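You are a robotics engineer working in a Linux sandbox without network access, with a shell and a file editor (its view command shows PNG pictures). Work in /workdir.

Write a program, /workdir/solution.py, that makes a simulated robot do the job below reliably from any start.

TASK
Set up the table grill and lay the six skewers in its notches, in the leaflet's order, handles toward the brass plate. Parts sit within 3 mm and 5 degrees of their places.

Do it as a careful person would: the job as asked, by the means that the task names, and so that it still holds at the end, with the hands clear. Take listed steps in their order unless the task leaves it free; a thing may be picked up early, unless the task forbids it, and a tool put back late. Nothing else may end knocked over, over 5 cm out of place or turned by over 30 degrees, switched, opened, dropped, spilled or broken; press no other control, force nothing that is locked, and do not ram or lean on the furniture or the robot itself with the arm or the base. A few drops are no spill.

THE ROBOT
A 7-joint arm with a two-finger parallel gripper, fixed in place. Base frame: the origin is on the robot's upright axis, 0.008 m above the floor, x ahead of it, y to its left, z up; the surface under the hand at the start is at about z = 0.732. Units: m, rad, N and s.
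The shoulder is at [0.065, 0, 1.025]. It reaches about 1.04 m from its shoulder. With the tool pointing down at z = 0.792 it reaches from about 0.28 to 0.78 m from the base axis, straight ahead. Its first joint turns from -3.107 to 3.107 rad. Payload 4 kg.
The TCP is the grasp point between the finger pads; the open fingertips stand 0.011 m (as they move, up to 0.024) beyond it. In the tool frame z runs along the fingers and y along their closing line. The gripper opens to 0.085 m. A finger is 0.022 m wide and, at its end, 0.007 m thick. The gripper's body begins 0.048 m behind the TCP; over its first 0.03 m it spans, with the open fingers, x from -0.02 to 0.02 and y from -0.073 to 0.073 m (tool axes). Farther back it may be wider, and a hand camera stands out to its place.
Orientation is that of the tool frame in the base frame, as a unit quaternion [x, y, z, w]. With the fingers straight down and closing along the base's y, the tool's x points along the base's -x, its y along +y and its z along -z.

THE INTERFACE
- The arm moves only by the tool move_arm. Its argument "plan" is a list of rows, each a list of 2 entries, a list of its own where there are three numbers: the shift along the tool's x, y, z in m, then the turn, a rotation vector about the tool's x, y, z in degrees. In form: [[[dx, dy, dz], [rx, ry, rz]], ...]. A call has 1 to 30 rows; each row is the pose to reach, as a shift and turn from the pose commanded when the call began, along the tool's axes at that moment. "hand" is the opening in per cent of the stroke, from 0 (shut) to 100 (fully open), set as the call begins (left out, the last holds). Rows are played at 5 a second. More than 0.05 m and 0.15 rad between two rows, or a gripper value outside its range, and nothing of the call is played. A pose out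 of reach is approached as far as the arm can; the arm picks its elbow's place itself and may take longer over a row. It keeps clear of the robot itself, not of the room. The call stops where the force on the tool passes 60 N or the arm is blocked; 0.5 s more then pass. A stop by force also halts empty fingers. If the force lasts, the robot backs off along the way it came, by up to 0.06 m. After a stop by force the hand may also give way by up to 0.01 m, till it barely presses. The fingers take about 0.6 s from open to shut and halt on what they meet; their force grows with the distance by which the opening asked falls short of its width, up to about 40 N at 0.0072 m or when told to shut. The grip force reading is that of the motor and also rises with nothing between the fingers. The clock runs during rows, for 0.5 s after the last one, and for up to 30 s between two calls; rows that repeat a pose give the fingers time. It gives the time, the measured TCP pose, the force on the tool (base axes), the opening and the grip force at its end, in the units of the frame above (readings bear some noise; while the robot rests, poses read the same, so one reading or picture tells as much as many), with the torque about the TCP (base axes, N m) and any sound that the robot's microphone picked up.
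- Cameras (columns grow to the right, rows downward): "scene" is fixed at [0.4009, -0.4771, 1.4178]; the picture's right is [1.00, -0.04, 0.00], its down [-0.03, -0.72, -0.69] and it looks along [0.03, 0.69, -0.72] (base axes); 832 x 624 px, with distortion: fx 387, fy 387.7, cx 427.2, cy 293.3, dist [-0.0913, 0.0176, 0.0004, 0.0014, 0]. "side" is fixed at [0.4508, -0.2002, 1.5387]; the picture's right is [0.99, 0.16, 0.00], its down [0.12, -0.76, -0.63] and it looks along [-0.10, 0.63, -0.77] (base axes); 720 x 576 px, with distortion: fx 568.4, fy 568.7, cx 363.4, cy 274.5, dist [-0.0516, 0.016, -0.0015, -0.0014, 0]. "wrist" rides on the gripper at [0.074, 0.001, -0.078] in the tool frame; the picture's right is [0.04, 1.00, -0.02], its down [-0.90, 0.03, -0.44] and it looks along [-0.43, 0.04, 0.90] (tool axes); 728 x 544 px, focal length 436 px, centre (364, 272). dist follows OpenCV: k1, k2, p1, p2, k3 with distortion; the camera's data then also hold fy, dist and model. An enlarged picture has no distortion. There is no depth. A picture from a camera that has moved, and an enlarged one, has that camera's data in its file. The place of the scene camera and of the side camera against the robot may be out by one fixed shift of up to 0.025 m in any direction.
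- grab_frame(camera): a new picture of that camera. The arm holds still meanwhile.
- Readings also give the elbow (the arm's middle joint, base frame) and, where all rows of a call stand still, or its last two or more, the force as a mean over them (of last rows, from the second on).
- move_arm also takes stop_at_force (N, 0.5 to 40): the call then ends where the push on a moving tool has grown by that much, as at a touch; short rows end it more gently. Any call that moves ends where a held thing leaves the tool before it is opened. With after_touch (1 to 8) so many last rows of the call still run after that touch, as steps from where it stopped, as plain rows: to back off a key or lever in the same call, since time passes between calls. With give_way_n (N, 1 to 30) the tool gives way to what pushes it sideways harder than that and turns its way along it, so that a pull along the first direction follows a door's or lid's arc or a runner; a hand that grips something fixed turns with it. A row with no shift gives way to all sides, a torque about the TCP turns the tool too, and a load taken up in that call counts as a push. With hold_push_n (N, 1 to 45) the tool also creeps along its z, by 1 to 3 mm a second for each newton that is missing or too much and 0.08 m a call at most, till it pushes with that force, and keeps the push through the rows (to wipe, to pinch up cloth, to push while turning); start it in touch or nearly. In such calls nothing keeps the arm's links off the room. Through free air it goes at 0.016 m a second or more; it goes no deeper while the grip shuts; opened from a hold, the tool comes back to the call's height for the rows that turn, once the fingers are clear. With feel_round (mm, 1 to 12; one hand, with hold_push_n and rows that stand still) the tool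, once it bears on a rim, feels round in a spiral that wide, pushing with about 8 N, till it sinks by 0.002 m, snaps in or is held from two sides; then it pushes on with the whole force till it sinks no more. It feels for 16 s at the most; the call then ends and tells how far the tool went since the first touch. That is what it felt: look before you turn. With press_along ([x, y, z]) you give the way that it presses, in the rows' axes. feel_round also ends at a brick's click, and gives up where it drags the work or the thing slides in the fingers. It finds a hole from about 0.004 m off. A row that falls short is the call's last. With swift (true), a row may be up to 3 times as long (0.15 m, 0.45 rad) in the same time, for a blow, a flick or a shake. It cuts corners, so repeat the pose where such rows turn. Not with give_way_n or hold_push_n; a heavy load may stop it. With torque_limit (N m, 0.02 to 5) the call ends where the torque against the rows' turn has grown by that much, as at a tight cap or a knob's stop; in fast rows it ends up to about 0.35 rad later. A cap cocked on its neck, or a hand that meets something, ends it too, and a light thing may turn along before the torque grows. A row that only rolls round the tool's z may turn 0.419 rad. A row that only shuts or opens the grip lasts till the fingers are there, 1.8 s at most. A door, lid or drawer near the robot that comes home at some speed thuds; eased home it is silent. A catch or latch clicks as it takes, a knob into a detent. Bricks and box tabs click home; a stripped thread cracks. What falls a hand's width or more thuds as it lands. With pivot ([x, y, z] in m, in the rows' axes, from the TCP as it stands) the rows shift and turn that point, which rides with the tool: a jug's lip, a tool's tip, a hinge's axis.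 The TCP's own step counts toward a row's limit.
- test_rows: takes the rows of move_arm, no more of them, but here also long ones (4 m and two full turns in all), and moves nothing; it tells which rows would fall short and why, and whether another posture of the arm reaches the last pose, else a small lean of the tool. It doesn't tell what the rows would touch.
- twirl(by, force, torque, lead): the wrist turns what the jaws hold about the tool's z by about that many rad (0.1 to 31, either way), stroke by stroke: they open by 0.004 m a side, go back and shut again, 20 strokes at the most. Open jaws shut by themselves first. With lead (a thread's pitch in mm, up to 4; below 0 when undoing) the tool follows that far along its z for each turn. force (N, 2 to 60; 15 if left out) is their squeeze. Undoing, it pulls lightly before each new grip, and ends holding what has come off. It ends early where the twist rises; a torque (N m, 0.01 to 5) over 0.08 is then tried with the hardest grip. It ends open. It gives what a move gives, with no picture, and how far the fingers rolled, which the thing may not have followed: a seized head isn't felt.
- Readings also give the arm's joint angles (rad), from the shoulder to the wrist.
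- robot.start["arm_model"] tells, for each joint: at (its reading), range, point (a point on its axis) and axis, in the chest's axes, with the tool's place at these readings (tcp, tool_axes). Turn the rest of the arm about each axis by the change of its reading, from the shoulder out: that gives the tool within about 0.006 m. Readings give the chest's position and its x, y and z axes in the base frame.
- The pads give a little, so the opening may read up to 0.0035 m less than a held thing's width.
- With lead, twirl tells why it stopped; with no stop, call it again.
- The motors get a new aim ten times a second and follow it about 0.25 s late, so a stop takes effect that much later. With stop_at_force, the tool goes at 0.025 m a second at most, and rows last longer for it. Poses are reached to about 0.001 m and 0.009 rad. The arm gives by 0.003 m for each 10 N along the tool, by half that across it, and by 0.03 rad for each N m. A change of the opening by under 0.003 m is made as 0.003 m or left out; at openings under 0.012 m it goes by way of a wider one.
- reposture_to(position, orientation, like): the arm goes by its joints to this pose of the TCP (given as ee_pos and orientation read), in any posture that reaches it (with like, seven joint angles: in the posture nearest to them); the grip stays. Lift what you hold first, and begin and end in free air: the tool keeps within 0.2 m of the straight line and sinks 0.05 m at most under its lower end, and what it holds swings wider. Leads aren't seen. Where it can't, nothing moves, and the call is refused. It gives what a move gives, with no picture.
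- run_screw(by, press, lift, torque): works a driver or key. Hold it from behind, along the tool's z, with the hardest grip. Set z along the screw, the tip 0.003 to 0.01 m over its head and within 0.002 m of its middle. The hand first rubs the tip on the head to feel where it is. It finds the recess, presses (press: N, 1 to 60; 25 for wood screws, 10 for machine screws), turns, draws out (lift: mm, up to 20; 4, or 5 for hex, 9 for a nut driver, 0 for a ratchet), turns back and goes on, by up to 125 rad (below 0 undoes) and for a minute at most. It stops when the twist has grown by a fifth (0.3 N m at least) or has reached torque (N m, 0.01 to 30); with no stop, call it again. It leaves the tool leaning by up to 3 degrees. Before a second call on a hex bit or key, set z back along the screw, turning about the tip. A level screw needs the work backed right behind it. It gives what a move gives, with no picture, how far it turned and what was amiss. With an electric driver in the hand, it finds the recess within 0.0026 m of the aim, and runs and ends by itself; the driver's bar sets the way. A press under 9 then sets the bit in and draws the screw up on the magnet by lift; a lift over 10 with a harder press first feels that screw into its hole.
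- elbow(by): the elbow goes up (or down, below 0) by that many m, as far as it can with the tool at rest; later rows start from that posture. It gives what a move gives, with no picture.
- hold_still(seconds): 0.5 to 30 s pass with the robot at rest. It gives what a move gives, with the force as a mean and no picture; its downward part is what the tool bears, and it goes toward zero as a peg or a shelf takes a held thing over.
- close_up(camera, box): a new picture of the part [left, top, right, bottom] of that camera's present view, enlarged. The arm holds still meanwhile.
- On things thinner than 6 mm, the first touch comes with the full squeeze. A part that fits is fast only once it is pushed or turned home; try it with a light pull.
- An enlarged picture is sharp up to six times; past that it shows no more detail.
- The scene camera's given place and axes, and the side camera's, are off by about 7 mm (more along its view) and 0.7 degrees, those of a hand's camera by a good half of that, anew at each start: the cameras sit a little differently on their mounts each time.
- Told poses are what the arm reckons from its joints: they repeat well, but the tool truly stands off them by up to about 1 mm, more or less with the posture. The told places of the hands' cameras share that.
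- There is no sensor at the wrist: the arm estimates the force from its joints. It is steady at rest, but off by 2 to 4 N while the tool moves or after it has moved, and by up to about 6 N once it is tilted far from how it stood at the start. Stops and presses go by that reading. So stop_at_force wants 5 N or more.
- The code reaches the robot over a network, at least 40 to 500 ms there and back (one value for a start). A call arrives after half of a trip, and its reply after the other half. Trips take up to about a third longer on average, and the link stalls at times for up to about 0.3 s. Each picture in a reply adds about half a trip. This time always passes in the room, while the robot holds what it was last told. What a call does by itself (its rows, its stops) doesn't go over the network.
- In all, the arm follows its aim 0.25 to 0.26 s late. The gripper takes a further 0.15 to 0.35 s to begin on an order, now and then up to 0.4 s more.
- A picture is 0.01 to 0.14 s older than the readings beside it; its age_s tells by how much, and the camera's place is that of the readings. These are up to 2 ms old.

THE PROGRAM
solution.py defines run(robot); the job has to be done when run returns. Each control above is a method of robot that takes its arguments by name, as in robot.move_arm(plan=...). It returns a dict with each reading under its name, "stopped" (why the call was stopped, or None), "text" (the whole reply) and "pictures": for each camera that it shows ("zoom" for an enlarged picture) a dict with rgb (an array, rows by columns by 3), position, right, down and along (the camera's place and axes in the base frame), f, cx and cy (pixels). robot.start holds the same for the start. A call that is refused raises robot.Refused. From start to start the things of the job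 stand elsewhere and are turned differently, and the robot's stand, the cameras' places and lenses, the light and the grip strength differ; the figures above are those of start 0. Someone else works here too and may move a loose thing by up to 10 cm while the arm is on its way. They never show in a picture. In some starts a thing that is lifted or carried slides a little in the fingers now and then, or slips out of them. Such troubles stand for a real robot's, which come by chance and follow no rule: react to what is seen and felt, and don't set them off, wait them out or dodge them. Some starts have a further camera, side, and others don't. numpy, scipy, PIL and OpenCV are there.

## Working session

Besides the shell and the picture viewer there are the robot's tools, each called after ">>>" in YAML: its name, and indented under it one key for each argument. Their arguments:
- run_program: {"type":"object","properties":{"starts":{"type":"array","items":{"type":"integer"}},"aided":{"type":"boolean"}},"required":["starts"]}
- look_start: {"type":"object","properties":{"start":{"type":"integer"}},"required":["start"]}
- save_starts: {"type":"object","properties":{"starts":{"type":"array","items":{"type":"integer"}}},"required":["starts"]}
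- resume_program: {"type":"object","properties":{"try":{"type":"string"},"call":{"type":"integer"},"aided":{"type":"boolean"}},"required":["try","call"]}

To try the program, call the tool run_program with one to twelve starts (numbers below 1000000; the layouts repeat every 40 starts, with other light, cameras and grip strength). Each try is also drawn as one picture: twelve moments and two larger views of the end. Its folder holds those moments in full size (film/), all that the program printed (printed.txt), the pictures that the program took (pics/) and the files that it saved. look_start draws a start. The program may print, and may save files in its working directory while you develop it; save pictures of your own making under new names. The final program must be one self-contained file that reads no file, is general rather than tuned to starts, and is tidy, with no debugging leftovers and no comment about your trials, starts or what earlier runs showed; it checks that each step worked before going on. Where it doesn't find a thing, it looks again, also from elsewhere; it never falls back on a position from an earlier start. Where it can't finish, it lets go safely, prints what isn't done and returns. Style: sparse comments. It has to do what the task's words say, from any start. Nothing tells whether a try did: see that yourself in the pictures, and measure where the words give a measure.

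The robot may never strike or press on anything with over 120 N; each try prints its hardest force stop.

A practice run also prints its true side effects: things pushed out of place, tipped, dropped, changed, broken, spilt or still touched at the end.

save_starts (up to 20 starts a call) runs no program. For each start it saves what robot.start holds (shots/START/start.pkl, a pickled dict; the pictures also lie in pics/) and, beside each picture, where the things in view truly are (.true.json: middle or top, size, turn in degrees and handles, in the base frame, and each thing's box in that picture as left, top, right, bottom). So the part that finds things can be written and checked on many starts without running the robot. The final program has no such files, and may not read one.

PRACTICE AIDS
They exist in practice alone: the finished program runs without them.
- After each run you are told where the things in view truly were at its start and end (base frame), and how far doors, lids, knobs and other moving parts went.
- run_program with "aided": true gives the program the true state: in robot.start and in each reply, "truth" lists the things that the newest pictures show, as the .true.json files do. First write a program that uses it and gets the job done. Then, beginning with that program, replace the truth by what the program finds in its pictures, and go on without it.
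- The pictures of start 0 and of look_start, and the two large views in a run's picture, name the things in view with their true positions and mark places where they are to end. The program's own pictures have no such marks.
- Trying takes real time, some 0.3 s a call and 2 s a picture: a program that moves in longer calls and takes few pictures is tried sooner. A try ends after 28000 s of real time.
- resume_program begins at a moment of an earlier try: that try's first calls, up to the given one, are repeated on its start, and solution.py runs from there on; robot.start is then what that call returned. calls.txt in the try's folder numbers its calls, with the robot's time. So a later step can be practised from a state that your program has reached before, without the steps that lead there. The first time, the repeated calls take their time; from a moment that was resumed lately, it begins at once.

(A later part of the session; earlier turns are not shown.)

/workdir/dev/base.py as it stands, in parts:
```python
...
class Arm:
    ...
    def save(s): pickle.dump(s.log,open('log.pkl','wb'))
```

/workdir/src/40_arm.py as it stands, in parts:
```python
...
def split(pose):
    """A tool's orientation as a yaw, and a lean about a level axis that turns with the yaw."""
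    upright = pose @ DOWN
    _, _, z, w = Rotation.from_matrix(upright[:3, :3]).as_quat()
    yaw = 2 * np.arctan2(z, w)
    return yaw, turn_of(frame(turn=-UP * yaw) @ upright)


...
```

View /workdir/view/a.jpg

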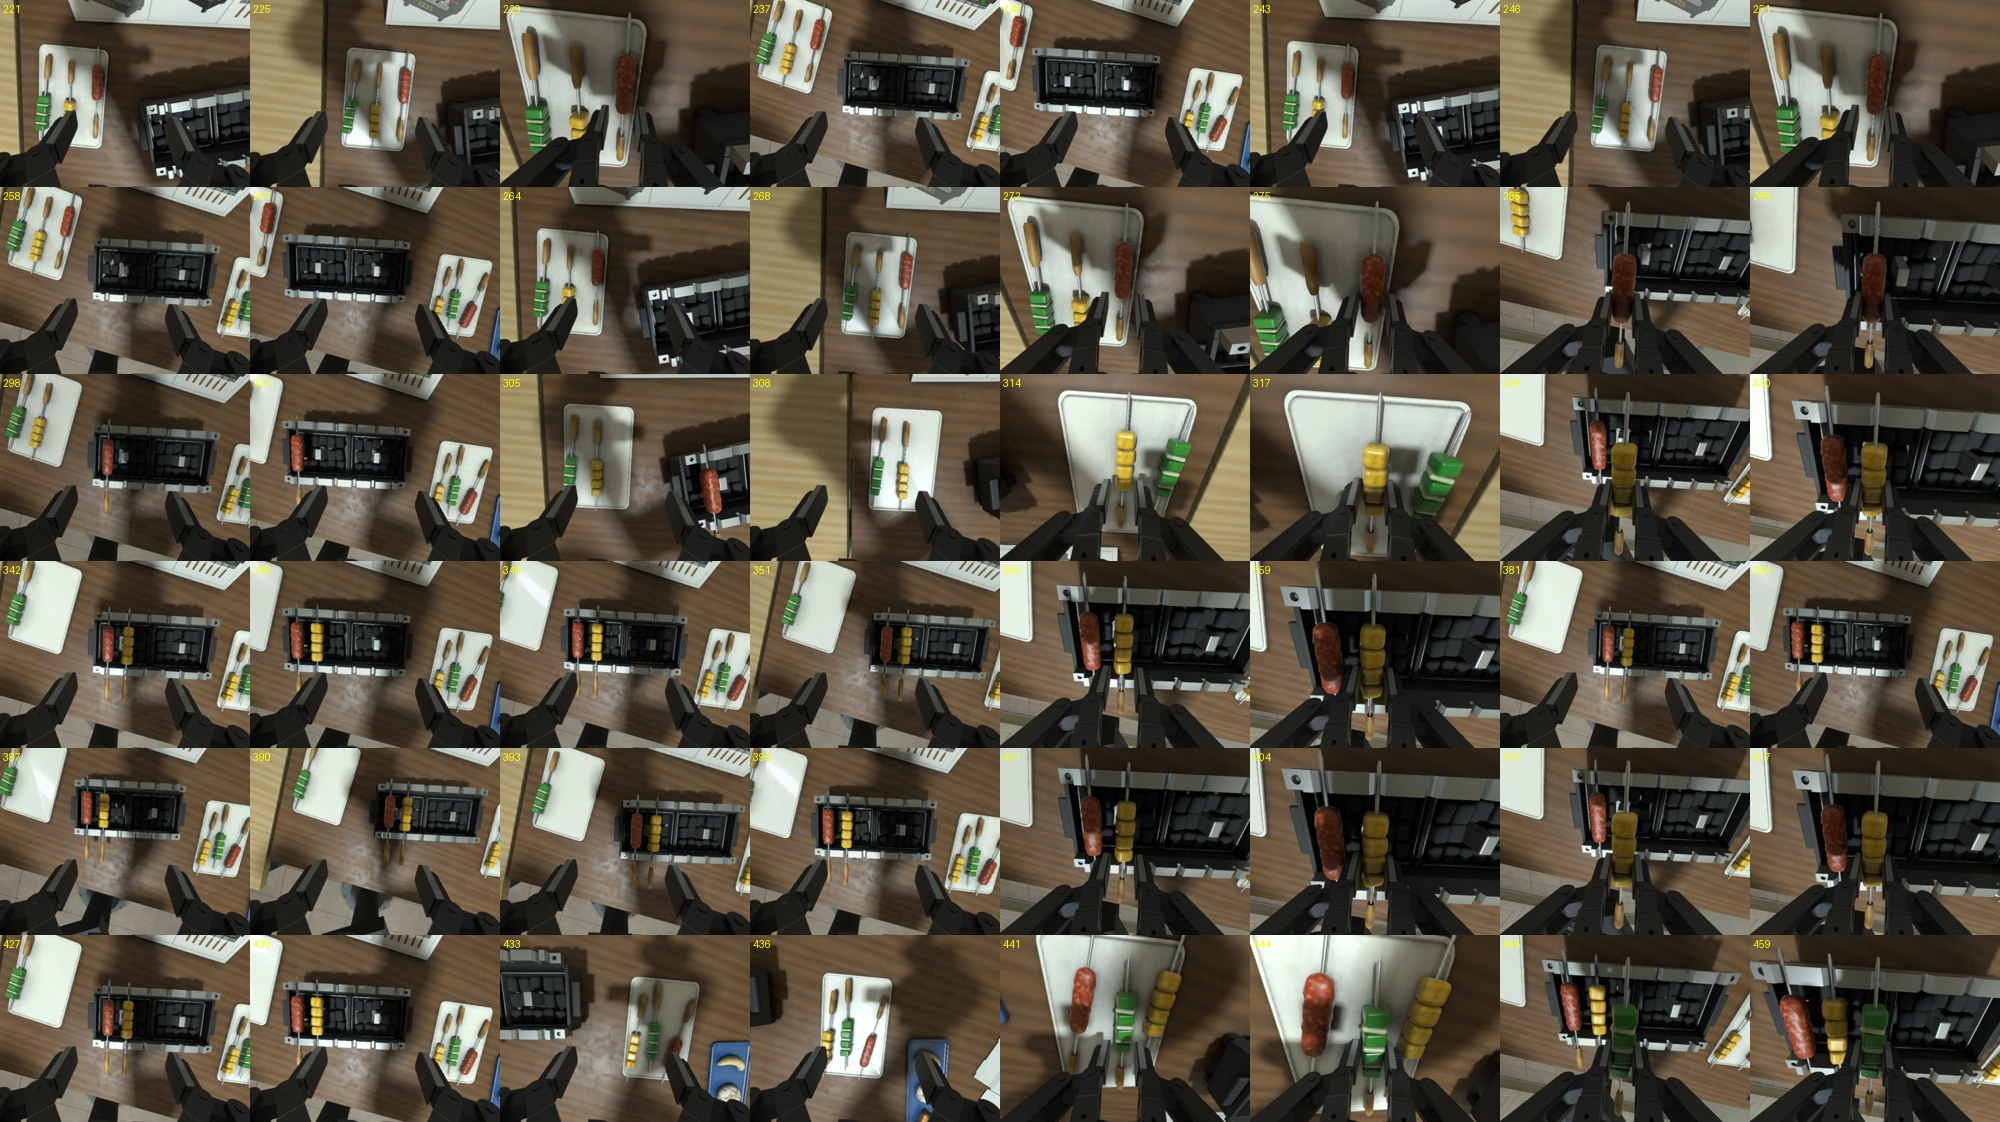

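>>> run_program:
  starts: [1001,1004,1006,1009,1012,1015,1018,1022,1026,1030,1034,1037]

```text
start 1001: the program ran to its end; ended at 764 s after 423 calls; force stops 0; side effects: none; picture: runs/030_start1001/film.png
truly, at the start (base frame, m): table grill middle [0.551, 0.39, 0.784], turned -62.0 degrees; charcoal basket middle [0.203, 0.512, 0.767], turned 120.0 degrees; charcoal basket middle [0.56, 0.058, 0.767], turned -47.0 degrees; notched rail middle [0.325, 0.352, 0.755], turned 140.0 degrees; notched rail middle [0.471, 0.306, 0.755], turned -65.0 degrees; mince skewer middle [0.382, 0.65, 0.757], turned 125.0 degrees; chicken skewer middle [0.449, 0.563, 0.757], turned 109.0 degrees; pepper skewer middle [0.801, 0.096, 0.757], turned 111.0 degrees; mince skewer middle [0.387, 0.579, 0.757], turned 110.0 degrees; chicken skewer middle [0.733, 0.21, 0.757], turned -66.0 degrees; pepper skewer middle [0.732, 0.145, 0.757], turned 104.0 degrees; triangle pastry middle [0.755, -0.095, 0.756], turned -40.0 degrees; oblong plate middle [0.762, 0.146, 0.746], turned -58.0 degrees; round biscuit middle [0.812, -0.053, 0.757], turned -52.0 degrees; long blue dish middle [0.812, -0.053, 0.748], turned -52.0 degrees
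truly, at the end (base frame, m): table grill middle [0.551, 0.39, 0.784], turned -62.0 degrees; charcoal basket middle [0.521, 0.442, 0.791], turned 118.0 degrees; charcoal basket middle [0.58, 0.335, 0.791], turned -62.0 degrees; notched rail middle [0.505, 0.365, 0.826], turned 118.0 degrees; notched rail middle [0.599, 0.415, 0.826], turned -62.0 degrees; mince skewer middle [0.539, 0.361, 0.83], turned -61.0 degrees; chicken skewer middle [0.504, 0.429, 0.83], turned -62.0 degrees; pepper skewer middle [0.575, 0.296, 0.83], turned -62.0 degrees; mince skewer middle [0.485, 0.461, 0.83], turned -62.0 degrees; chicken skewer middle [0.558, 0.33, 0.83], turned -62.0 degrees; pepper skewer middle [0.521, 0.395, 0.83], turned -62.0 degrees; oblong plate middle [0.403, 0.601, 0.746], turned -55.0 degrees; grill leaflet middle [0.732, 0.592, 0.876], turned -53.0 degrees
The grill is set up and the six skewers lie in its notches.

start 1004: the program ran to its end; ended at 782 s after 443 calls; force stops 0; side effects: none; picture: runs/030_start1004/film.png
truly, at the start (base frame, m): table grill middle [0.413, 0.387, 0.782], turned -34.0 degrees; charcoal basket middle [0.106, 0.421, 0.765], turned -14.0 degrees; charcoal basket middle [0.502, 0.061, 0.765], turned -46.0 degrees; notched rail middle [0.23, 0.288, 0.754], turned -28.0 degrees; notched rail middle [0.34, 0.275, 0.754], turned -49.0 degrees; mince skewer middle [0.265, 0.534, 0.756], turned 116.0 degrees; chicken skewer middle [0.249, 0.595, 0.756], turned 140.0 degrees; pepper skewer middle [0.55, 0.263, 0.756], turned -54.0 degrees; mince skewer middle [0.627, 0.198, 0.756], turned 136.0 degrees; chicken skewer middle [0.188, 0.614, 0.756], turned -59.0 degrees; pepper skewer middle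 [0.604, 0.253, 0.756], turned 139.0 degrees; oblong plate middle [0.602, 0.232, 0.745], turned -41.0 degrees; triangle pastry middle [0.792, -0.024, 0.756], turned -16.0 degrees; round biscuit middle [0.826, 0.037, 0.756], turned -28.0 degrees; long blue dish middle [0.826, 0.037, 0.746], turned -28.0 degrees
truly, at the end (base frame, m): table grill middle [0.413, 0.387, 0.782], turned -34.0 degrees; charcoal basket middle [0.363, 0.421, 0.789], turned -34.0 degrees; charcoal basket middle [0.464, 0.354, 0.789], turned -34.0 degrees; notched rail middle [0.384, 0.344, 0.823], turned -34.0 degrees; notched rail middle [0.443, 0.43, 0.823], turned 146.0 degrees; mince skewer middle [0.324, 0.418, 0.828], turned -34.0 degrees; chicken skewer middle [0.354, 0.399, 0.828], turned -34.0 degrees; pepper skewer middle [0.385, 0.377, 0.828], turned -34.0 degrees; mince skewer middle [0.416, 0.357, 0.828], turned -34.0 degrees; chicken skewer middle [0.446, 0.336, 0.828], turned -35.0 degrees; pepper skewer middle [0.477, 0.316, 0.828], turned -35.0 degrees; oblong plate middle [0.249, 0.585, 0.745], turned -47.0 degrees; grill leaflet middle [0.602, 0.612, 0.875], turned -41.0 degrees; oblong plate middle [0.602, 0.232, 0.745], turned -41.0 degrees
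Looking again: too few landmarks to calibrate the hand camera.
The grill is set up and the six skewers lie in its notches.

start 1006: the program ran to its end; ended at 671 s after 454 calls; force stops 0; side effects: none; picture: runs/030_start1006/film.png
truly, at the start (base frame, m): table grill middle [0.646, 0.078, 0.784], turned 83.0 degrees; charcoal basket middle [0.433, 0.337, 0.766], turned -82.0 degrees; charcoal basket middle [0.449, -0.232, 0.766], turned 116.0 degrees; notched rail middle [0.482, 0.127, 0.755], turned -93.0 degrees; notched rail middle [0.415, 0.06, 0.755], turned -82.0 degrees; mince skewer middle [0.632, 0.326, 0.757], turned -66.0 degrees; chicken skewer middle [0.643, -0.275, 0.757], turned -100.0 degrees; pepper skewer middle [0.622, 0.407, 0.757], turned 100.0 degrees; mince skewer middle [0.661, -0.224, 0.757], turned -91.0 degrees; chicken skewer middle [0.686, -0.188, 0.757], turned -89.0 degrees; pepper skewer middle [0.636, 0.375, 0.757], turned -80.0 degrees; oblong plate middle [0.631, 0.359, 0.746], turned -80.0 degrees
truly, at the end (base frame, m): table grill middle [0.646, 0.078, 0.784], turned 83.0 degrees; charcoal basket middle [0.653, 0.14, 0.791], turned -97.0 degrees; charcoal basket middle [0.639, 0.017, 0.791], turned 83.0 degrees; notched rail middle [0.699, 0.072, 0.826], turned -97.0 degrees; notched rail middle [0.592, 0.084, 0.826], turned -97.0 degrees; mince skewer middle [0.672, 0.093, 0.83], turned 83.0 degrees; chicken skewer middle [0.676, 0.131, 0.83], turned 83.0 degrees; pepper skewer middle [0.682, 0.168, 0.83], turned 83.0 degrees; mince skewer middle [0.66, -0.019, 0.83], turned 84.0 degrees; chicken skewer middle [0.664, 0.019, 0.83], turned 83.0 degrees; pepper skewer middle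 [0.667, 0.056, 0.83], turned 83.0 degrees; grill leaflet middle [0.914, 0.163, 0.875], turned -85.0 degrees; oblong plate middle [0.668, -0.227, 0.746], turned -100.0 degrees
skewer 6 (pepper): it is no longer where it was seen.
The grill is set up and the six skewers lie in its notches.

start 1009: the program ran to its end; ended at 767 s after 456 calls; force stops 0; side effects: none; picture: runs/030_start1009/film.png
truly, at the start (base frame, m): table grill middle [0.555, 0.145, 0.786], turned 60.0 degrees; charcoal basket middle [0.336, 0.41, 0.769], turned 94.0 degrees; charcoal basket middle [0.361, -0.214, 0.769], turned -72.0 degrees; notched rail middle [0.302, 0.206, 0.758], turned -83.0 degrees; notched rail middle [0.389, 0.097, 0.758], turned -103.0 degrees; mince skewer middle [0.518, 0.392, 0.76], turned 88.0 degrees; chicken skewer middle [0.528, -0.123, 0.76], turned 108.0 degrees; pepper skewer middle [0.495, 0.435, 0.76], turned 97.0 degrees; mince skewer middle [0.556, -0.153, 0.76], turned 108.0 degrees; chicken skewer middle [0.517, 0.488, 0.76], turned 90.0 degrees; pepper skewer middle [0.521, -0.072, 0.76], turned -66.0 degrees; oblong plate middle [0.541, -0.107, 0.749], turned -72.0 degrees; grill leaflet middle [0.796, 0.267, 0.878], turned -83.0 degrees; oblong plate middle [0.519, 0.432, 0.749], turned -85.0 degrees
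truly, at the end (base frame, m): table grill middle [0.555, 0.145, 0.786], turned 60.0 degrees; charcoal basket middle [0.524, 0.093, 0.793], turned 60.0 degrees; charcoal basket middle [0.585, 0.198, 0.793], turned -120.0 degrees; notched rail middle [0.509, 0.172, 0.827], turned -120.0 degrees; notched rail middle [0.601, 0.119, 0.827], turned -120.0 degrees; mince skewer middle [0.585, 0.15, 0.832], turned 60.0 degrees; chicken skewer middle [0.549, 0.085, 0.832], turned 60.0 degrees; pepper skewer middle [0.622, 0.214, 0.832], turned 60.0 degrees; mince skewer middle [0.531, 0.053, 0.832], turned 60.0 degrees; chicken skewer middle [0.604, 0.182, 0.832], turned 60.0 degrees; pepper skewer middle [0.565, 0.118, 0.832], turned 60.0 degrees; oblong plate middle [0.541, -0.107, 0.749], turned -72.0 degrees; grill leaflet middle [0.796, 0.267, 0.878], turned -83.0 degrees
truly, parts that move: white pastry box inner wall turns from 90 (shut) to 0 (open) degrees: 0 at the start, 0 to 0 on the way, 0 at the end
The grill is set up and the six skewers lie in its notches.

start 1012: the program ran to its end; ended at 658 s after 410 calls; force stops 0; side effects: none; picture: runs/030_start1012/film.png
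truly, at the start (base frame, m): table grill middle [0.394, 0.418, 0.791], turned -44.0 degrees; charcoal basket middle [0.048, 0.514, 0.772], turned -40.0 degrees; charcoal basket middle [0.417, 0.039, 0.772], turned -64.0 degrees; notched rail middle [0.243, 0.312, 0.76], turned -43.0 degrees; notched rail middle [0.289, 0.33, 0.76], turned -47.0 degrees; mince skewer middle [0.531, 0.206, 0.762], turned -51.0 degrees; chicken skewer middle [0.231, 0.623, 0.762], turned -37.0 degrees; pepper skewer middle [0.252, 0.586, 0.762], turned -39.0 degrees; mince skewer middle [0.18, 0.643, 0.762], turned -41.0 degrees; chicken skewer middle [0.567, 0.18, 0.762], turned 126.0 degrees; pepper skewer middle [0.578, 0.133, 0.762], turned -54.0 degrees; oblong plate middle [0.221, 0.615, 0.75], turned -49.0 degrees
truly, at the end (base frame, m): table grill middle [0.394, 0.418, 0.791], turned -44.0 degrees; charcoal basket middle [0.346, 0.465, 0.799], turned -44.0 degrees; charcoal basket middle [0.443, 0.371, 0.799], turned -44.0 degrees; notched rail middle [0.354, 0.376, 0.836], turned -44.0 degrees; notched rail middle [0.435, 0.46, 0.836], turned -44.0 degrees; mince skewer middle [0.391, 0.385, 0.841], turned -44.0 degrees; chicken skewer middle [0.333, 0.442, 0.841], turned -44.0 degrees; pepper skewer middle [0.362, 0.413, 0.841], turned -44.0 degrees; mince skewer middle [0.303, 0.47, 0.841], turned -44.0 degrees; chicken skewer middle [0.421, 0.357, 0.841], turned -44.0 degrees; pepper skewer middle [0.45, 0.328, 0.841], turned -44.0 degrees; oblong plate middle [0.221, 0.615, 0.75], turned -49.0 degrees; grill leaflet middle [0.556, 0.661, 0.879], turned -51.0 degrees
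The grill is set up and the six skewers lie in its notches.

start 1015: the program ran to its end; ended at 625 s after 407 calls; force stops 0; side effects: none; picture: runs/030_start1015/film.png
truly, at the start (base frame, m): table grill middle [0.356, 0.432, 0.774], turned -47.0 degrees; charcoal basket middle [0.023, 0.438, 0.757], turned -20.0 degrees; charcoal basket middle [0.457, 0.225, 0.757], turned -42.0 degrees; notched rail middle [0.366, 0.175, 0.745], turned -33.0 degrees; notched rail middle [0.235, 0.359, 0.745], turned 136.0 degrees; mince skewer middle [0.175, 0.572, 0.747], turned -30.0 degrees; chicken skewer middle [0.135, 0.594, 0.747], turned 136.0 degrees; pepper skewer middle [0.583, 0.37, 0.747], turned 160.0 degrees; mince skewer middle [0.675, 0.328, 0.747], turned -25.0 degrees; chicken skewer middle [0.125, 0.643, 0.747], turned 123.0 degrees; pepper skewer middle [0.613, 0.324, 0.747], turned -19.0 degrees
truly, at the end (base frame, m): table grill middle [0.356, 0.432, 0.774], turned -47.0 degrees; charcoal basket middle [0.398, 0.386, 0.781], turned -47.0 degrees; charcoal basket middle [0.313, 0.478, 0.781], turned -47.0 degrees; notched rail middle [0.316, 0.395, 0.816], turned 133.0 degrees; notched rail middle [0.395, 0.469, 0.816], turned 133.0 degrees; mince skewer middle [0.273, 0.485, 0.82], turned -47.0 degrees; chicken skewer middle [0.299, 0.457, 0.82], turned -47.0 degrees; pepper skewer middle [0.324, 0.43, 0.82], turned -47.0 degrees; mince skewer middle [0.351, 0.403, 0.82], turned -47.0 degrees; chicken skewer middle [0.376, 0.375, 0.82], turned -47.0 degrees; pepper skewer middle [0.402, 0.347, 0.82], turned -47.0 degrees; oblong plate middle [0.15, 0.6, 0.736], turned -38.0 degrees; grill leaflet middle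 [0.492, 0.704, 0.866], turned -21.0 degrees
The grill is set up and the six skewers lie in its notches.

start 1018: the program ran to its end; ended at 603 s after 427 calls; force stops 0; side effects: none; picture: runs/030_start1018/film.png
truly, at the start (base frame, m): table grill middle [0.734, -0.097, 0.776], turned 81.0 degrees; charcoal basket middle [0.578, 0.186, 0.758], turned 128.0 degrees; charcoal basket middle [0.466, -0.362, 0.758], turned 71.0 degrees; notched rail middle [0.512, -0.041, 0.746], turned 91.0 degrees; notched rail middle [0.586, -0.087, 0.746], turned -91.0 degrees; mince skewer middle [0.772, 0.19, 0.747], turned 82.0 degrees; chicken skewer middle [0.663, -0.337, 0.747], turned -106.0 degrees; pepper skewer middle [0.761, 0.148, 0.747], turned -105.0 degrees; mince skewer middle [0.657, -0.297, 0.747], turned 79.0 degrees; chicken skewer middle [0.766, 0.23, 0.747], turned 82.0 degrees; pepper skewer middle [0.651, -0.396, 0.747], turned -101.0 degrees; oblong plate middle [0.672, -0.347, 0.736], turned -105.0 degrees; triangle pastry middle [0.502, -0.56, 0.746], turned -82.0 degrees; round biscuit middle [0.57, -0.566, 0.747], turned -94.0 degrees; long blue dish middle [0.57, -0.566, 0.738], turned -94.0 degrees
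truly, at the end (base frame, m): table grill middle [0.734, -0.097, 0.776], turned 81.0 degrees; charcoal basket middle [0.744, -0.031, 0.784], turned 81.0 degrees; charcoal basket middle [0.723, -0.162, 0.784], turned 81.0 degrees; notched rail middle [0.678, -0.088, 0.82], turned -99.0 degrees; notched rail middle [0.79, -0.105, 0.82], turned 81.0 degrees; mince skewer middle [0.762, -0.081, 0.825], turned 81.0 degrees; chicken skewer middle [0.749, -0.16, 0.825], turned 81.0 degrees; pepper skewer middle [0.756, -0.121, 0.825], turned 81.0 degrees; mince skewer middle [0.744, -0.199, 0.825], turned 81.0 degrees; chicken skewer middle [0.768, -0.042, 0.825], turned 81.0 degrees; pepper skewer middle [0.775, -0.003, 0.825], turned 81.0 degrees; grill leaflet middle [0.977, -0.209, 0.866], turned -104.0 degrees; oblong plate middle [0.672, -0.347, 0.736], turned -105.0 degrees
The grill is set up and the six skewers lie in its notches.

start 1022: the program ran to its end; ended at 715 s after 432 calls; force stops 0; side effects: none; picture: runs/030_start1022/film.png
truly, at the start (base frame, m): table grill middle [0.469, 0.221, 0.784], turned -39.0 degrees; charcoal basket middle [0.222, 0.32, 0.767], turned -63.0 degrees; charcoal basket middle [0.521, -0.152, 0.767], turned -59.0 degrees; notched rail middle [0.414, 0.135, 0.756], turned -48.0 degrees; notched rail middle [0.318, 0.107, 0.756], turned -64.0 degrees; mince skewer middle [0.382, 0.447, 0.757], turned 119.0 degrees; chicken skewer middle [0.335, 0.507, 0.757], turned 124.0 degrees; pepper skewer middle [0.389, 0.406, 0.757], turned -60.0 degrees; mince skewer middle [0.632, 0.006, 0.757], turned 127.0 degrees; chicken skewer middle [0.667, -0.044, 0.757], turned -43.0 degrees; pepper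 skewer middle [0.715, -0.066, 0.757], turned -56.0 degrees; triangle pastry middle [0.615, -0.291, 0.757], turned -58.0 degrees; round biscuit middle [0.687, -0.266, 0.759], turned -70.0 degrees; long blue dish middle [0.687, -0.266, 0.748], turned -70.0 degrees; oblong plate middle [0.683, -0.034, 0.747], turned -60.0 degrees
truly, at the end (base frame, m): table grill middle [0.469, 0.221, 0.784], turned -39.0 degrees; charcoal basket middle [0.421, 0.261, 0.791], turned -39.0 degrees; charcoal basket middle [0.517, 0.184, 0.791], turned -39.0 degrees; notched rail middle [0.502, 0.262, 0.825], turned -38.0 degrees; notched rail middle [0.436, 0.179, 0.825], turned -38.0 degrees; mince skewer middle [0.381, 0.259, 0.83], turned -38.0 degrees; chicken skewer middle [0.41, 0.236, 0.83], turned -38.0 degrees; pepper skewer middle [0.44, 0.214, 0.83], turned -39.0 degrees; mince skewer middle [0.469, 0.191, 0.83], turned -39.0 degrees; chicken skewer middle [0.497, 0.167, 0.83], turned -39.0 degrees; pepper skewer middle [0.527, 0.144, 0.83], turned -39.0 degrees; oblong plate middle [0.356, 0.457, 0.747], turned -60.0 degrees; grill leaflet middle [0.716, 0.374, 0.876], turned -60.0 degrees
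The grill is set up and the six skewers lie in its notches.

start 1026: the program ran to its end; ended at 889 s after 497 calls; force stops 0; side effects: none; picture: runs/030_start1026/film.png
truly, at the start (base frame, m): table grill middle [0.502, 0.297, 0.783], turned -73.0 degrees; charcoal basket middle [0.141, 0.388, 0.765], turned 4.0 degrees; charcoal basket middle [0.462, -0.038, 0.765], turned -134.0 degrees; notched rail middle [0.333, 0.174, 0.754], turned -61.0 degrees; notched rail middle [0.412, 0.191, 0.754], turned 130.0 degrees; mince skewer middle [0.325, 0.505, 0.756], turned 134.0 degrees; chicken skewer middle [0.636, 0.129, 0.756], turned -54.0 degrees; pepper skewer middle [0.677, 0.043, 0.756], turned -76.0 degrees; mince skewer middle [0.361, 0.481, 0.756], turned 139.0 degrees; chicken skewer middle [0.622, 0.062, 0.756], turned 106.0 degrees; pepper skewer middle [0.291, 0.538, 0.756], turned 123.0 degrees
truly, at the end (base frame, m): table grill middle [0.502, 0.297, 0.783], turned -73.0 degrees; charcoal basket middle [0.483, 0.357, 0.79], turned -72.0 degrees; charcoal basket middle [0.52, 0.237, 0.79], turned -73.0 degrees; notched rail middle [0.449, 0.28, 0.826], turned -73.0 degrees; notched rail middle [0.554, 0.313, 0.826], turned 107.0 degrees; mince skewer middle [0.484, 0.27, 0.83], turned -73.0 degrees; chicken skewer middle [0.461, 0.344, 0.83], turned -73.0 degrees; pepper skewer middle [0.507, 0.198, 0.83], turned -73.0 degrees; mince skewer middle [0.448, 0.38, 0.83], turned -73.0 degrees; chicken skewer middle [0.495, 0.234, 0.83], turned -73.0 degrees; pepper skewer middle [0.473, 0.308, 0.83], turned -73.0 degrees; grill leaflet middle [0.698, 0.425, 0.874], turned -51.0 degrees; oblong plate middle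 [0.316, 0.501, 0.745], turned -37.0 degrees; oblong plate middle [0.646, 0.074, 0.745], turned -66.0 degrees
The grill is set up and the six skewers lie in its notches.

start 1030: the program ran to its end; ended at 611 s after 413 calls; force stops 0; side effects: none; picture: runs/030_start1030/film.png
truly, at the start (base frame, m): table grill middle [0.494, 0.43, 0.79], turned -62.0 degrees; charcoal basket middle [0.182, 0.497, 0.771], turned 122.0 degrees; charcoal basket middle [0.49, 0.089, 0.771], turned -57.0 degrees; notched rail middle [0.393, 0.08, 0.759], turned 127.0 degrees; notched rail middle [0.291, 0.354, 0.759], turned -18.0 degrees; mince skewer middle [0.275, 0.697, 0.76], turned -62.0 degrees; chicken skewer middle [0.331, 0.618, 0.76], turned 115.0 degrees; pepper skewer middle [0.307, 0.665, 0.76], turned -67.0 degrees; mince skewer middle [0.638, 0.155, 0.76], turned -71.0 degrees; chicken skewer middle [0.621, 0.257, 0.76], turned 114.0 degrees; pepper skewer middle [0.641, 0.203, 0.76], turned 109.0 degrees; oblong plate middle [0.641, 0.205, 0.749], turned -71.0 degrees
truly, at the end (base frame, m): table grill middle [0.494, 0.43, 0.79], turned -62.0 degrees; charcoal basket middle [0.461, 0.49, 0.798], turned 118.0 degrees; charcoal basket middle [0.526, 0.37, 0.798], turned -61.0 degrees; notched rail middle [0.443, 0.401, 0.836], turned -62.0 degrees; notched rail middle [0.546, 0.457, 0.836], turned 118.0 degrees; mince skewer middle [0.422, 0.507, 0.841], turned -62.0 degrees; chicken skewer middle [0.442, 0.471, 0.841], turned -62.0 degrees; pepper skewer middle [0.461, 0.435, 0.841], turned -62.0 degrees; mince skewer middle [0.48, 0.398, 0.841], turned -62.0 degrees; chicken skewer middle [0.5, 0.362, 0.841], turned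 -61.0 degrees; pepper skewer middle [0.52, 0.326, 0.841], turned -62.0 degrees; grill leaflet middle [0.638, 0.617, 0.878], turned -46.0 degrees; oblong plate middle [0.296, 0.657, 0.749], turned -62.0 degrees
The grill is set up and the six skewers lie in its notches.

start 1034: the program ran to its end; ended at 672 s after 446 calls; force stops 0; side effects: none; picture: runs/030_start1034/film.png
truly, at the start (base frame, m): table grill middle [0.302, 0.556, 0.775], turned -21.0 degrees; charcoal basket middle [-0.071, 0.5, 0.757], turned -34.0 degrees; charcoal basket middle [0.433, 0.181, 0.757], turned 3.0 degrees; notched rail middle [0.14, 0.336, 0.746], turned -32.0 degrees; notched rail middle [0.224, 0.364, 0.746], turned -50.0 degrees; mince skewer middle [0.02, 0.676, 0.747], turned 148.0 degrees; chicken skewer middle [0.514, 0.341, 0.747], turned 145.0 degrees; pepper skewer middle [0.444, 0.402, 0.747], turned 161.0 degrees; mince skewer middle [0.045, 0.632, 0.747], turned 148.0 degrees; chicken skewer middle [0.103, 0.583, 0.747], turned 132.0 degrees; pepper skewer middle [0.502, 0.399, 0.747], turned -32.0 degrees; oblong plate middle [0.502, 0.384, 0.736], turned -40.0 degrees; oblong plate middle [0.062, 0.634, 0.736], turned -34.0 degrees; grill leaflet middle [0.451, 0.73, 0.866], turned -36.0 degrees
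truly, at the end (base frame, m): table grill middle [0.302, 0.556, 0.775], turned -21.0 degrees; charcoal basket middle [0.244, 0.578, 0.782], turned -21.0 degrees; charcoal basket middle [0.361, 0.533, 0.782], turned -21.0 degrees; notched rail middle [0.282, 0.505, 0.817], turned 159.0 degrees; notched rail middle [0.322, 0.607, 0.817], turned 159.0 degrees; mince skewer middle [0.311, 0.526, 0.822], turned -21.0 degrees; chicken skewer middle [0.346, 0.512, 0.822], turned -21.0 degrees; pepper skewer middle [0.274, 0.54, 0.822], turned -21.0 degrees; mince skewer middle [0.203, 0.569, 0.822], turned -22.0 degrees; chicken skewer middle [0.24, 0.555, 0.822], turned -21.0 degrees; pepper skewer middle [0.382, 0.499, 0.822], turned -21.0 degrees; grill leaflet middle [0.451, 0.73, 0.866], turned -36.0 degrees; oblong plate middle [0.062, 0.634, 0.736], turned -34.0 degrees; oblong plate middle [0.501, 0.384, 0.736], turned -40.0 degrees
basket 2: it is no longer where it was seen.
The grill is set up and the six skewers lie in its notches.

start 1037: the program ran to its end; ended at 1060 s after 663 calls; force stops 0; side effects: none; picture: runs/030_start1037/film.png
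truly, at the start (base frame, m): table grill middle [0.435, 0.396, 0.777], turned -27.0 degrees; charcoal basket middle [0.091, 0.39, 0.758], turned 47.0 degrees; charcoal basket middle [0.475, 0.074, 0.758], turned -53.0 degrees; notched rail middle [0.278, 0.232, 0.746], turned 140.0 degrees; notched rail middle [0.352, 0.279, 0.746], turned -22.0 degrees; mince skewer middle [0.654, 0.188, 0.747], turned -36.0 degrees; chicken skewer middle [0.68, 0.165, 0.747], turned 141.0 degrees; pepper skewer middle [0.202, 0.558, 0.747], turned -22.0 degrees; mince skewer middle [0.148, 0.593, 0.747], turned 151.0 degrees; chicken skewer middle [0.62, 0.209, 0.747], turned 137.0 degrees; pepper skewer middle [0.241, 0.541, 0.747], turned 156.0 degrees; oblong plate middle [0.653, 0.188, 0.736], turned -39.0 degrees; triangle pastry middle [0.737, -0.09, 0.747], turned -16.0 degrees; round biscuit middle [0.771, -0.03, 0.747], turned -28.0 degrees; long blue dish middle [0.771, -0.03, 0.737], turned -28.0 degrees
truly, at the end (base frame, m): table grill middle [0.435, 0.396, 0.777], turned -27.0 degrees; charcoal basket middle [0.377, 0.426, 0.784], turned -27.0 degrees; charcoal basket middle [0.495, 0.366, 0.784], turned -27.0 degrees; notched rail middle [0.409, 0.345, 0.821], turned 153.0 degrees; notched rail middle [0.462, 0.448, 0.821], turned -27.0 degrees; mince skewer middle [0.441, 0.364, 0.826], turned 153.0 degrees; chicken skewer middle [0.478, 0.347, 0.826], turned -27.0 degrees; pepper skewer middle [0.514, 0.328, 0.826], turned -27.0 degrees; mince skewer middle [0.334, 0.419, 0.826], turned -27.0 degrees; chicken skewer middle [0.37, 0.401, 0.826], turned -27.0 degrees; pepper skewer middle [0.406, 0.382, 0.826], turned -27.0 degrees; grill leaflet middle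 [0.62, 0.553, 0.866], turned -39.0 degrees; oblong plate middle [0.206, 0.569, 0.736], turned -28.0 degrees
skewer 4 (mince): it slipped out of the fingers.
skewer 4 (mince): it slipped out of the fingers.
skewer 4 (mince): it slipped out of the fingers.
skewer 4 (mince): it slipped out of the fingers.
skewer 4 (mince): it slipped out of the fingers.
The grill is set up and the six skewers lie in its notches.
```

>>> save_starts:
  starts: [1001,1004,1006,1009,1012,1015,1018,1022,1026,1030,1034,1037]

```text
shots/1001: start.pkl, pics/000_scene.true.json, pics/000_wrist.true.json, pics/000_side.true.json
shots/1004: start.pkl, pics/000_scene.true.json, pics/000_wrist.true.json, pics/000_side.true.json
shots/1006: start.pkl, pics/000_scene.true.json, pics/000_wrist.true.json, pics/000_side.true.json
shots/1009: start.pkl, pics/000_scene.true.json, pics/000_wrist.true.json, pics/000_side.true.json
shots/1012: start.pkl, pics/000_scene.true.json, pics/000_wrist.true.json, pics/000_side.true.json
shots/1015: start.pkl, pics/000_scene.true.json, pics/000_wrist.true.json, pics/000_side.true.json
shots/1018: start.pkl, pics/000_scene.true.json, pics/000_wrist.true.json, pics/000_side.true.json
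shots/1022: start.pkl, pics/000_scene.true.json, pics/000_wrist.true.json, pics/000_side.true.json
shots/1026: start.pkl, pics/000_scene.true.json, pics/000_wrist.true.json, pics/000_side.true.json
shots/1030: start.pkl, pics/000_scene.true.json, pics/000_wrist.true.json, pics/000_side.true.json
shots/1034: start.pkl, pics/000_scene.true.json, pics/000_wrist.true.json, pics/000_side.true.json
shots/1037: start.pkl, pics/000_scene.true.json, pics/000_wrist.true.json, pics/000_side.true.json
```

```bash
cd /workdir && cat > dev/ends/030.txt <<'E'
1001 g .551 .39 .784 -62; b .521 .442 .791 118; b .58 .335 .791 -62; r .505 .365 .826 118; r .599 .415 .826 -62; m .539 .361 .83 -61; c .504 .429 .83 -62; p .575 .296 .83 -62; m .485 .461 .83 -62; c .558 .33 .83 -62; p .521 .395 .83 -62
1004 g .413 .387 .782 -34; b .363 .421 .789 -34; b .464 .354 .789 -34; r .384 .344 .823 -34; r .443 .43 .823 146; m .324 .418 .828 -34; c .354 .399 .828 -34; p .385 .377 .828 -34; m .416 .357 .828 -34; c .446 .336 .828 -35; p .477 .316 .828 -35
1006 g .646 .078 .784 83; b .653 .14 .791 -97; b .639 .017 .791 83; r .699 .072 .826 -97; r .592 .084 .826 -97; m .672 .093 .83 83; c .676 .131 .83 83; p .682 .168 .83 83; m .66 -.019 .83 84; c .664 .019 .83 83; p .667 .056 .83 83
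1009 g .555 .145 .786 60; b .524 .093 .793 60; b .585 .198 .793 -120; r .509 .172 .827 -120; r .601 .119 .827 -120; m .585 .15 .832 60; c .549 .085 .832 60; p .622 .214 .832 60; m .531 .053 .832 60; c .604 .182 .832 60; p .565 .118 .832 60
1012 g .394 .418 .791 -44; b .346 .465 .799 -44; b .443 .371 .799 -44; r .354 .376 .836 -44; r .435 .46 .836 -44; m .391 .385 .841 -44; c .333 .442 .841 -44; p .362 .413 .841 -44; m .303 .47 .841 -44; c .421 .357 .841 -44; p .45 .328 .841 -44
1015 g .356 .432 .774 -47; b .398 .386 .781 -47; b .313 .478 .781 -47; r .316 .395 .816 133; r .395 .469 .816 133; m .273 .485 .82 -47; c .299 .457 .82 -47; p .324 .43 .82 -47; m .351 .403 .82 -47; c .376 .375 .82 -47; p .402 .347 .82 -47
1018 g .734 -.097 .776 81; b .744 -.031 .784 81; b .723 -.162 .784 81; r .678 -.088 .82 -99; r .79 -.105 .82 81; m .762 -.081 .825 81; c .749 -.16 .825 81; p .756 -.121 .825 81; m .744 -.199 .825 81; c .768 -.042 .825 81; p .775 -.003 .825 81
1022 g .469 .221 .784 -39; b .421 .261 .791 -39; b .517 .184 .791 -39; r .502 .262 .825 -38; r .436 .179 .825 -38; m .381 .259 .83 -38; c .41 .236 .83 -38; p .44 .214 .83 -39; m .469 .191 .83 -39; c .497 .167 .83 -39; p .527 .144 .83 -39
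1026 g .502 .297 .783 -73; b .483 .357 .79 -72; b .52 .237 .79 -73; r .449 .28 .826 -73; r .554 .313 .826 107; m .484 .27 .83 -73; c .461 .344 .83 -73; p .507 .198 .83 -73; m .448 .38 .83 -73; c .495 .234 .83 -73; p .473 .308 .83 -73
1030 g .494 .43 .79 -62; b .461 .49 .798 118; b .526 .37 .798 -61; r .443 .401 .836 -62; r .546 .457 .836 118; m .422 .507 .841 -62; c .442 .471 .841 -62; p .461 .435 .841 -62; m .48 .398 .841 -62; c .5 .362 .841 -61; p .52 .326 .841 -62
1034 g .302 .556 .775 -21; b .244 .578 .782 -21; b .361 .533 .782 -21; r .282 .505 .817 159; r .322 .607 .817 159; m .311 .526 .822 -21; c .346 .512 .822 -21; p .274 .54 .822 -21; m .203 .569 .822 -22; c .24 .555 .822 -21; p .382 .499 .822 -21
1037 g .435 .396 .777 -27; b .377 .426 .784 -27; b .495 .366 .784 -27; r .409 .345 .821 153; r .462 .448 .821 -27; m .441 .364 .826 153; c .478 .347 .826 -27; p .514 .328 .826 -27; m .334 .419 .826 -27; c .37 .401 .826 -27; p .406 .382 .826 -27
E
cat > dev/last.py <<'E'
from PIL import Image, ImageDraw
import glob,sys
ds=sorted(glob.glob('/workdir/runs/%s_*'%sys.argv[1]))
W=Image.new('RGB',(4*480,3*359))
for i,d in enumerate(ds):
    f=sorted(glob.glob(d+'/pics/*wrist*.png'))[-1]
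    im=Image.open(f).resize((480,359));ImageDraw.Draw(im).text((3,3),d.split('start')[-1],fill=(255,0,255))
    W.paste(im,((i%4)*480,(i//4)*359))
W.save('/workdir/view/a.jpg',quality=88)
E
python dev/last.py 030
```

```text
(no output)
```

```bash
cd /workdir && python dev/ends.py 030
```

```text
1001 k0.940 OK   2.4 1.0 1.1 1.1 0.3 1.3 0.3 1.1 1.6 0.3 | raw max 2.8 mm, yaw 1
1004 k0.923 OK   0.5 1.1 0.9 0.7 1.4 0.8 1.1 1.0 0.8 0.8 | raw max 1.4 mm, yaw 1
1006 k0.943 OK   0.7 0.6 0.7 0.3 1.0 0.7 1.0 1.1 0.7 1.8 | raw max 1.7 mm, yaw 1
1009 k0.927 OK   0.9 0.7 0.8 0.6 2.0 1.5 1.5 0.9 1.1 0.8 | raw max 1.9 mm, yaw 0
1012 k1.017 OK   0.6 1.1 1.0 0.6 0.1 0.9 0.8 0.5 1.2 1.2 | raw max 1.1 mm, yaw 0
1015 k0.943 OK   1.1 0.8 0.6 0.8 1.3 0.9 1.7 1.3 1.3 0.9 | raw max 1.7 mm, yaw 0
1018 k0.993 OK   1.1 1.5 0.4 0.8 0.4 0.8 0.5 0.3 0.3 0.7 | raw max 1.6 mm, yaw 0
1022 k0.927 OK   2.1 1.1 0.4 0.9 1.7 1.5 0.5 0.5 1.2 0.9 | raw max 2.3 mm, yaw 1
1026 k0.957 OK   0.7 0.9 0.4 1.4 2.6 0.9 0.1 1.5 1.2 0.4 | raw max 3.0 mm, yaw 1
1030 k1.027 OK   1.1 0.7 1.1 1.2 0.9 0.9 0.8 1.7 1.5 1.4 | raw max 1.7 mm, yaw 1
1034 k0.957 OK   1.1 0.7 0.8 0.8 1.5 1.0 1.4 0.3 0.9 0.5 | raw max 1.8 mm, yaw 1
1037 k1.007 FAIL 1.3 1.5 1.6 0.9 0.6 0.8 0.9 0.6 1.7 1.3 | raw max 1.7 mm, yaw 180
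```

View /workdir/view/a.jpg

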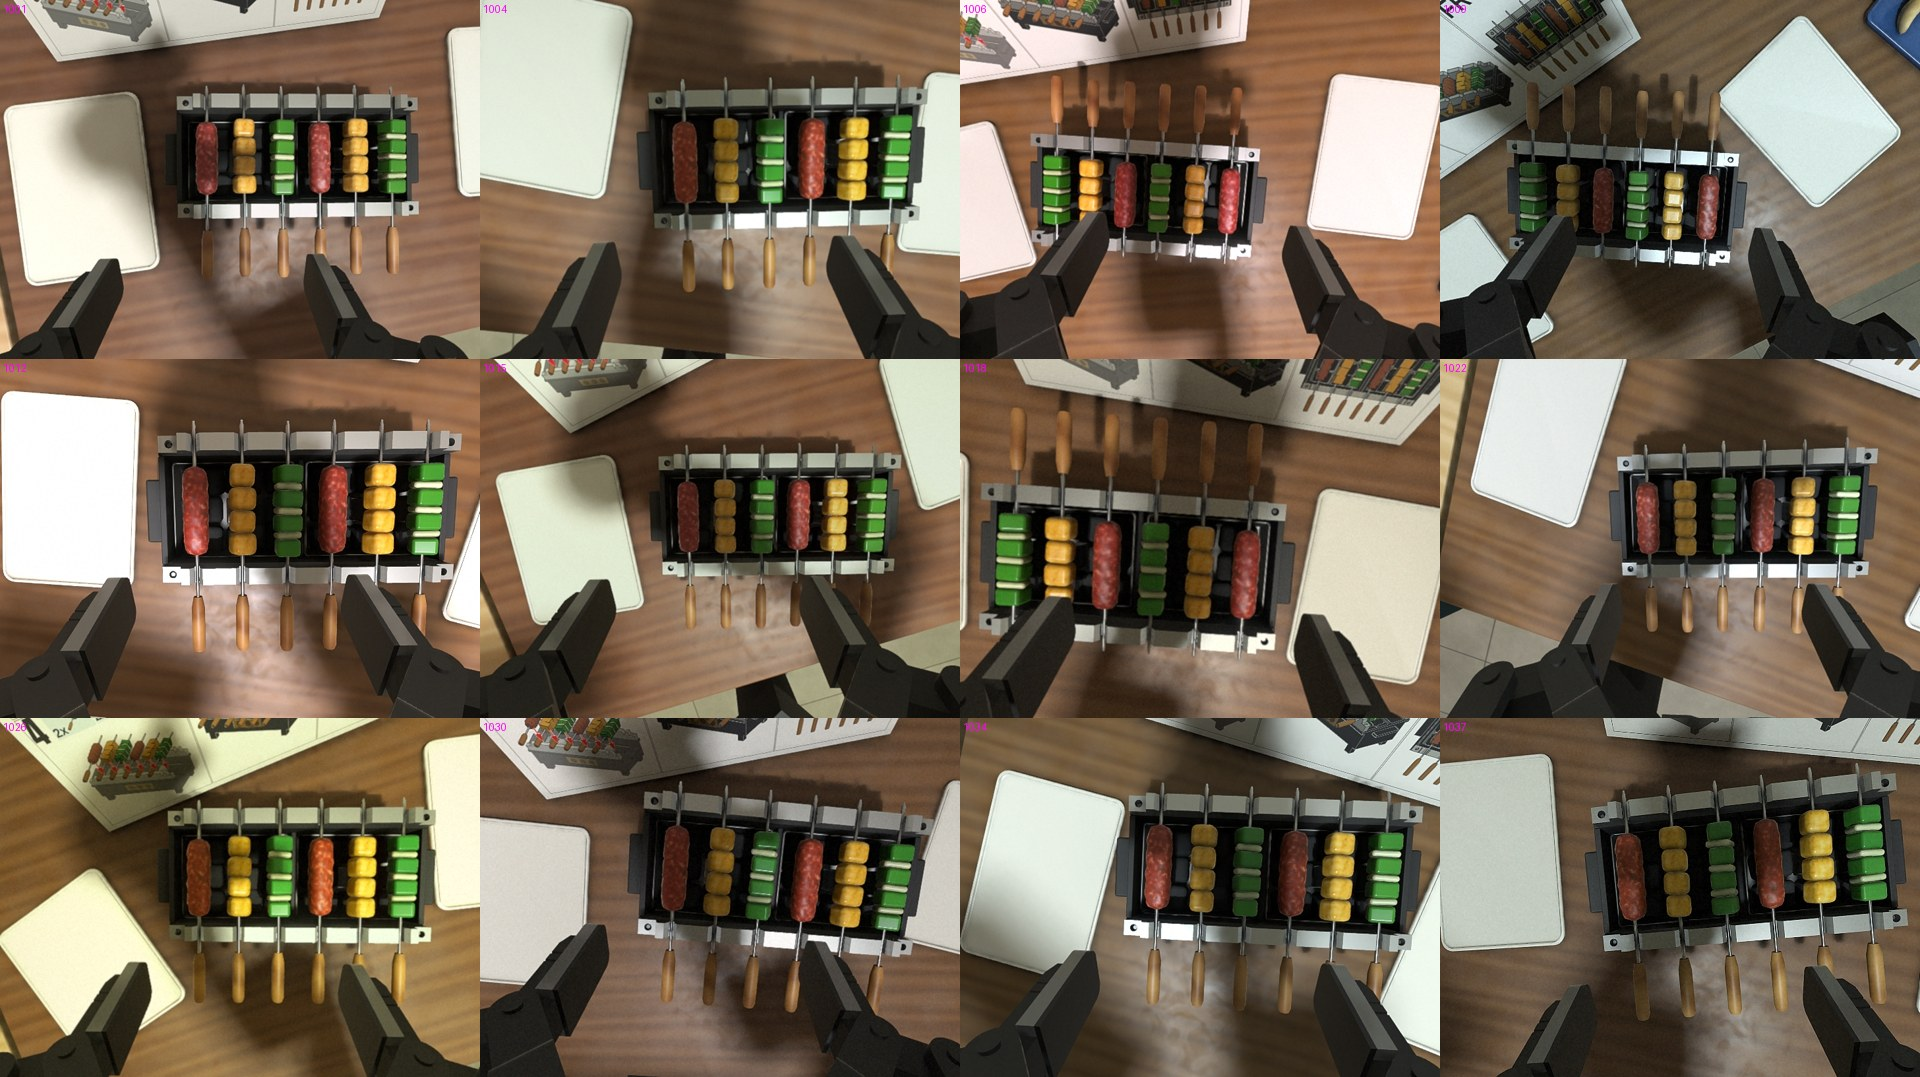

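```bash
cd /workdir
cat > dev/strip.py <<'E'
from PIL import Image, ImageDraw
import glob,sys
d=glob.glob('/workdir/runs/%s'%sys.argv[1])[0];a,b=int(sys.argv[2]),int(sys.argv[3])
fs=[f for f in sorted(glob.glob(d+'/pics/*wrist*.png')) if a<=int(f.split('/')[-1].split('_')[0])<=b]
c=8 if len(fs)>30 else 6 if len(fs)>12 else 4;w=2000//c;h=w*544//728
W=Image.new('RGB',(c*w,-(-len(fs)//c)*h))
for i,f in enumerate(fs):
    im=Image.open(f).resize((w,h));ImageDraw.Draw(im).text((3,3),f.split('/')[-1][:3],fill=(255,0,255))
    W.paste(im,((i%c)*w,(i//c)*h))
W.save('/workdir/view/%s.jpg'%(sys.argv[4] if len(sys.argv)>4 else 'a'),quality=88);print(len(fs))
E
python dev/strip.py 030_start1037 305 590; python dev/strip.py 030_start1026 190 330 b
```

```text
53
27
```

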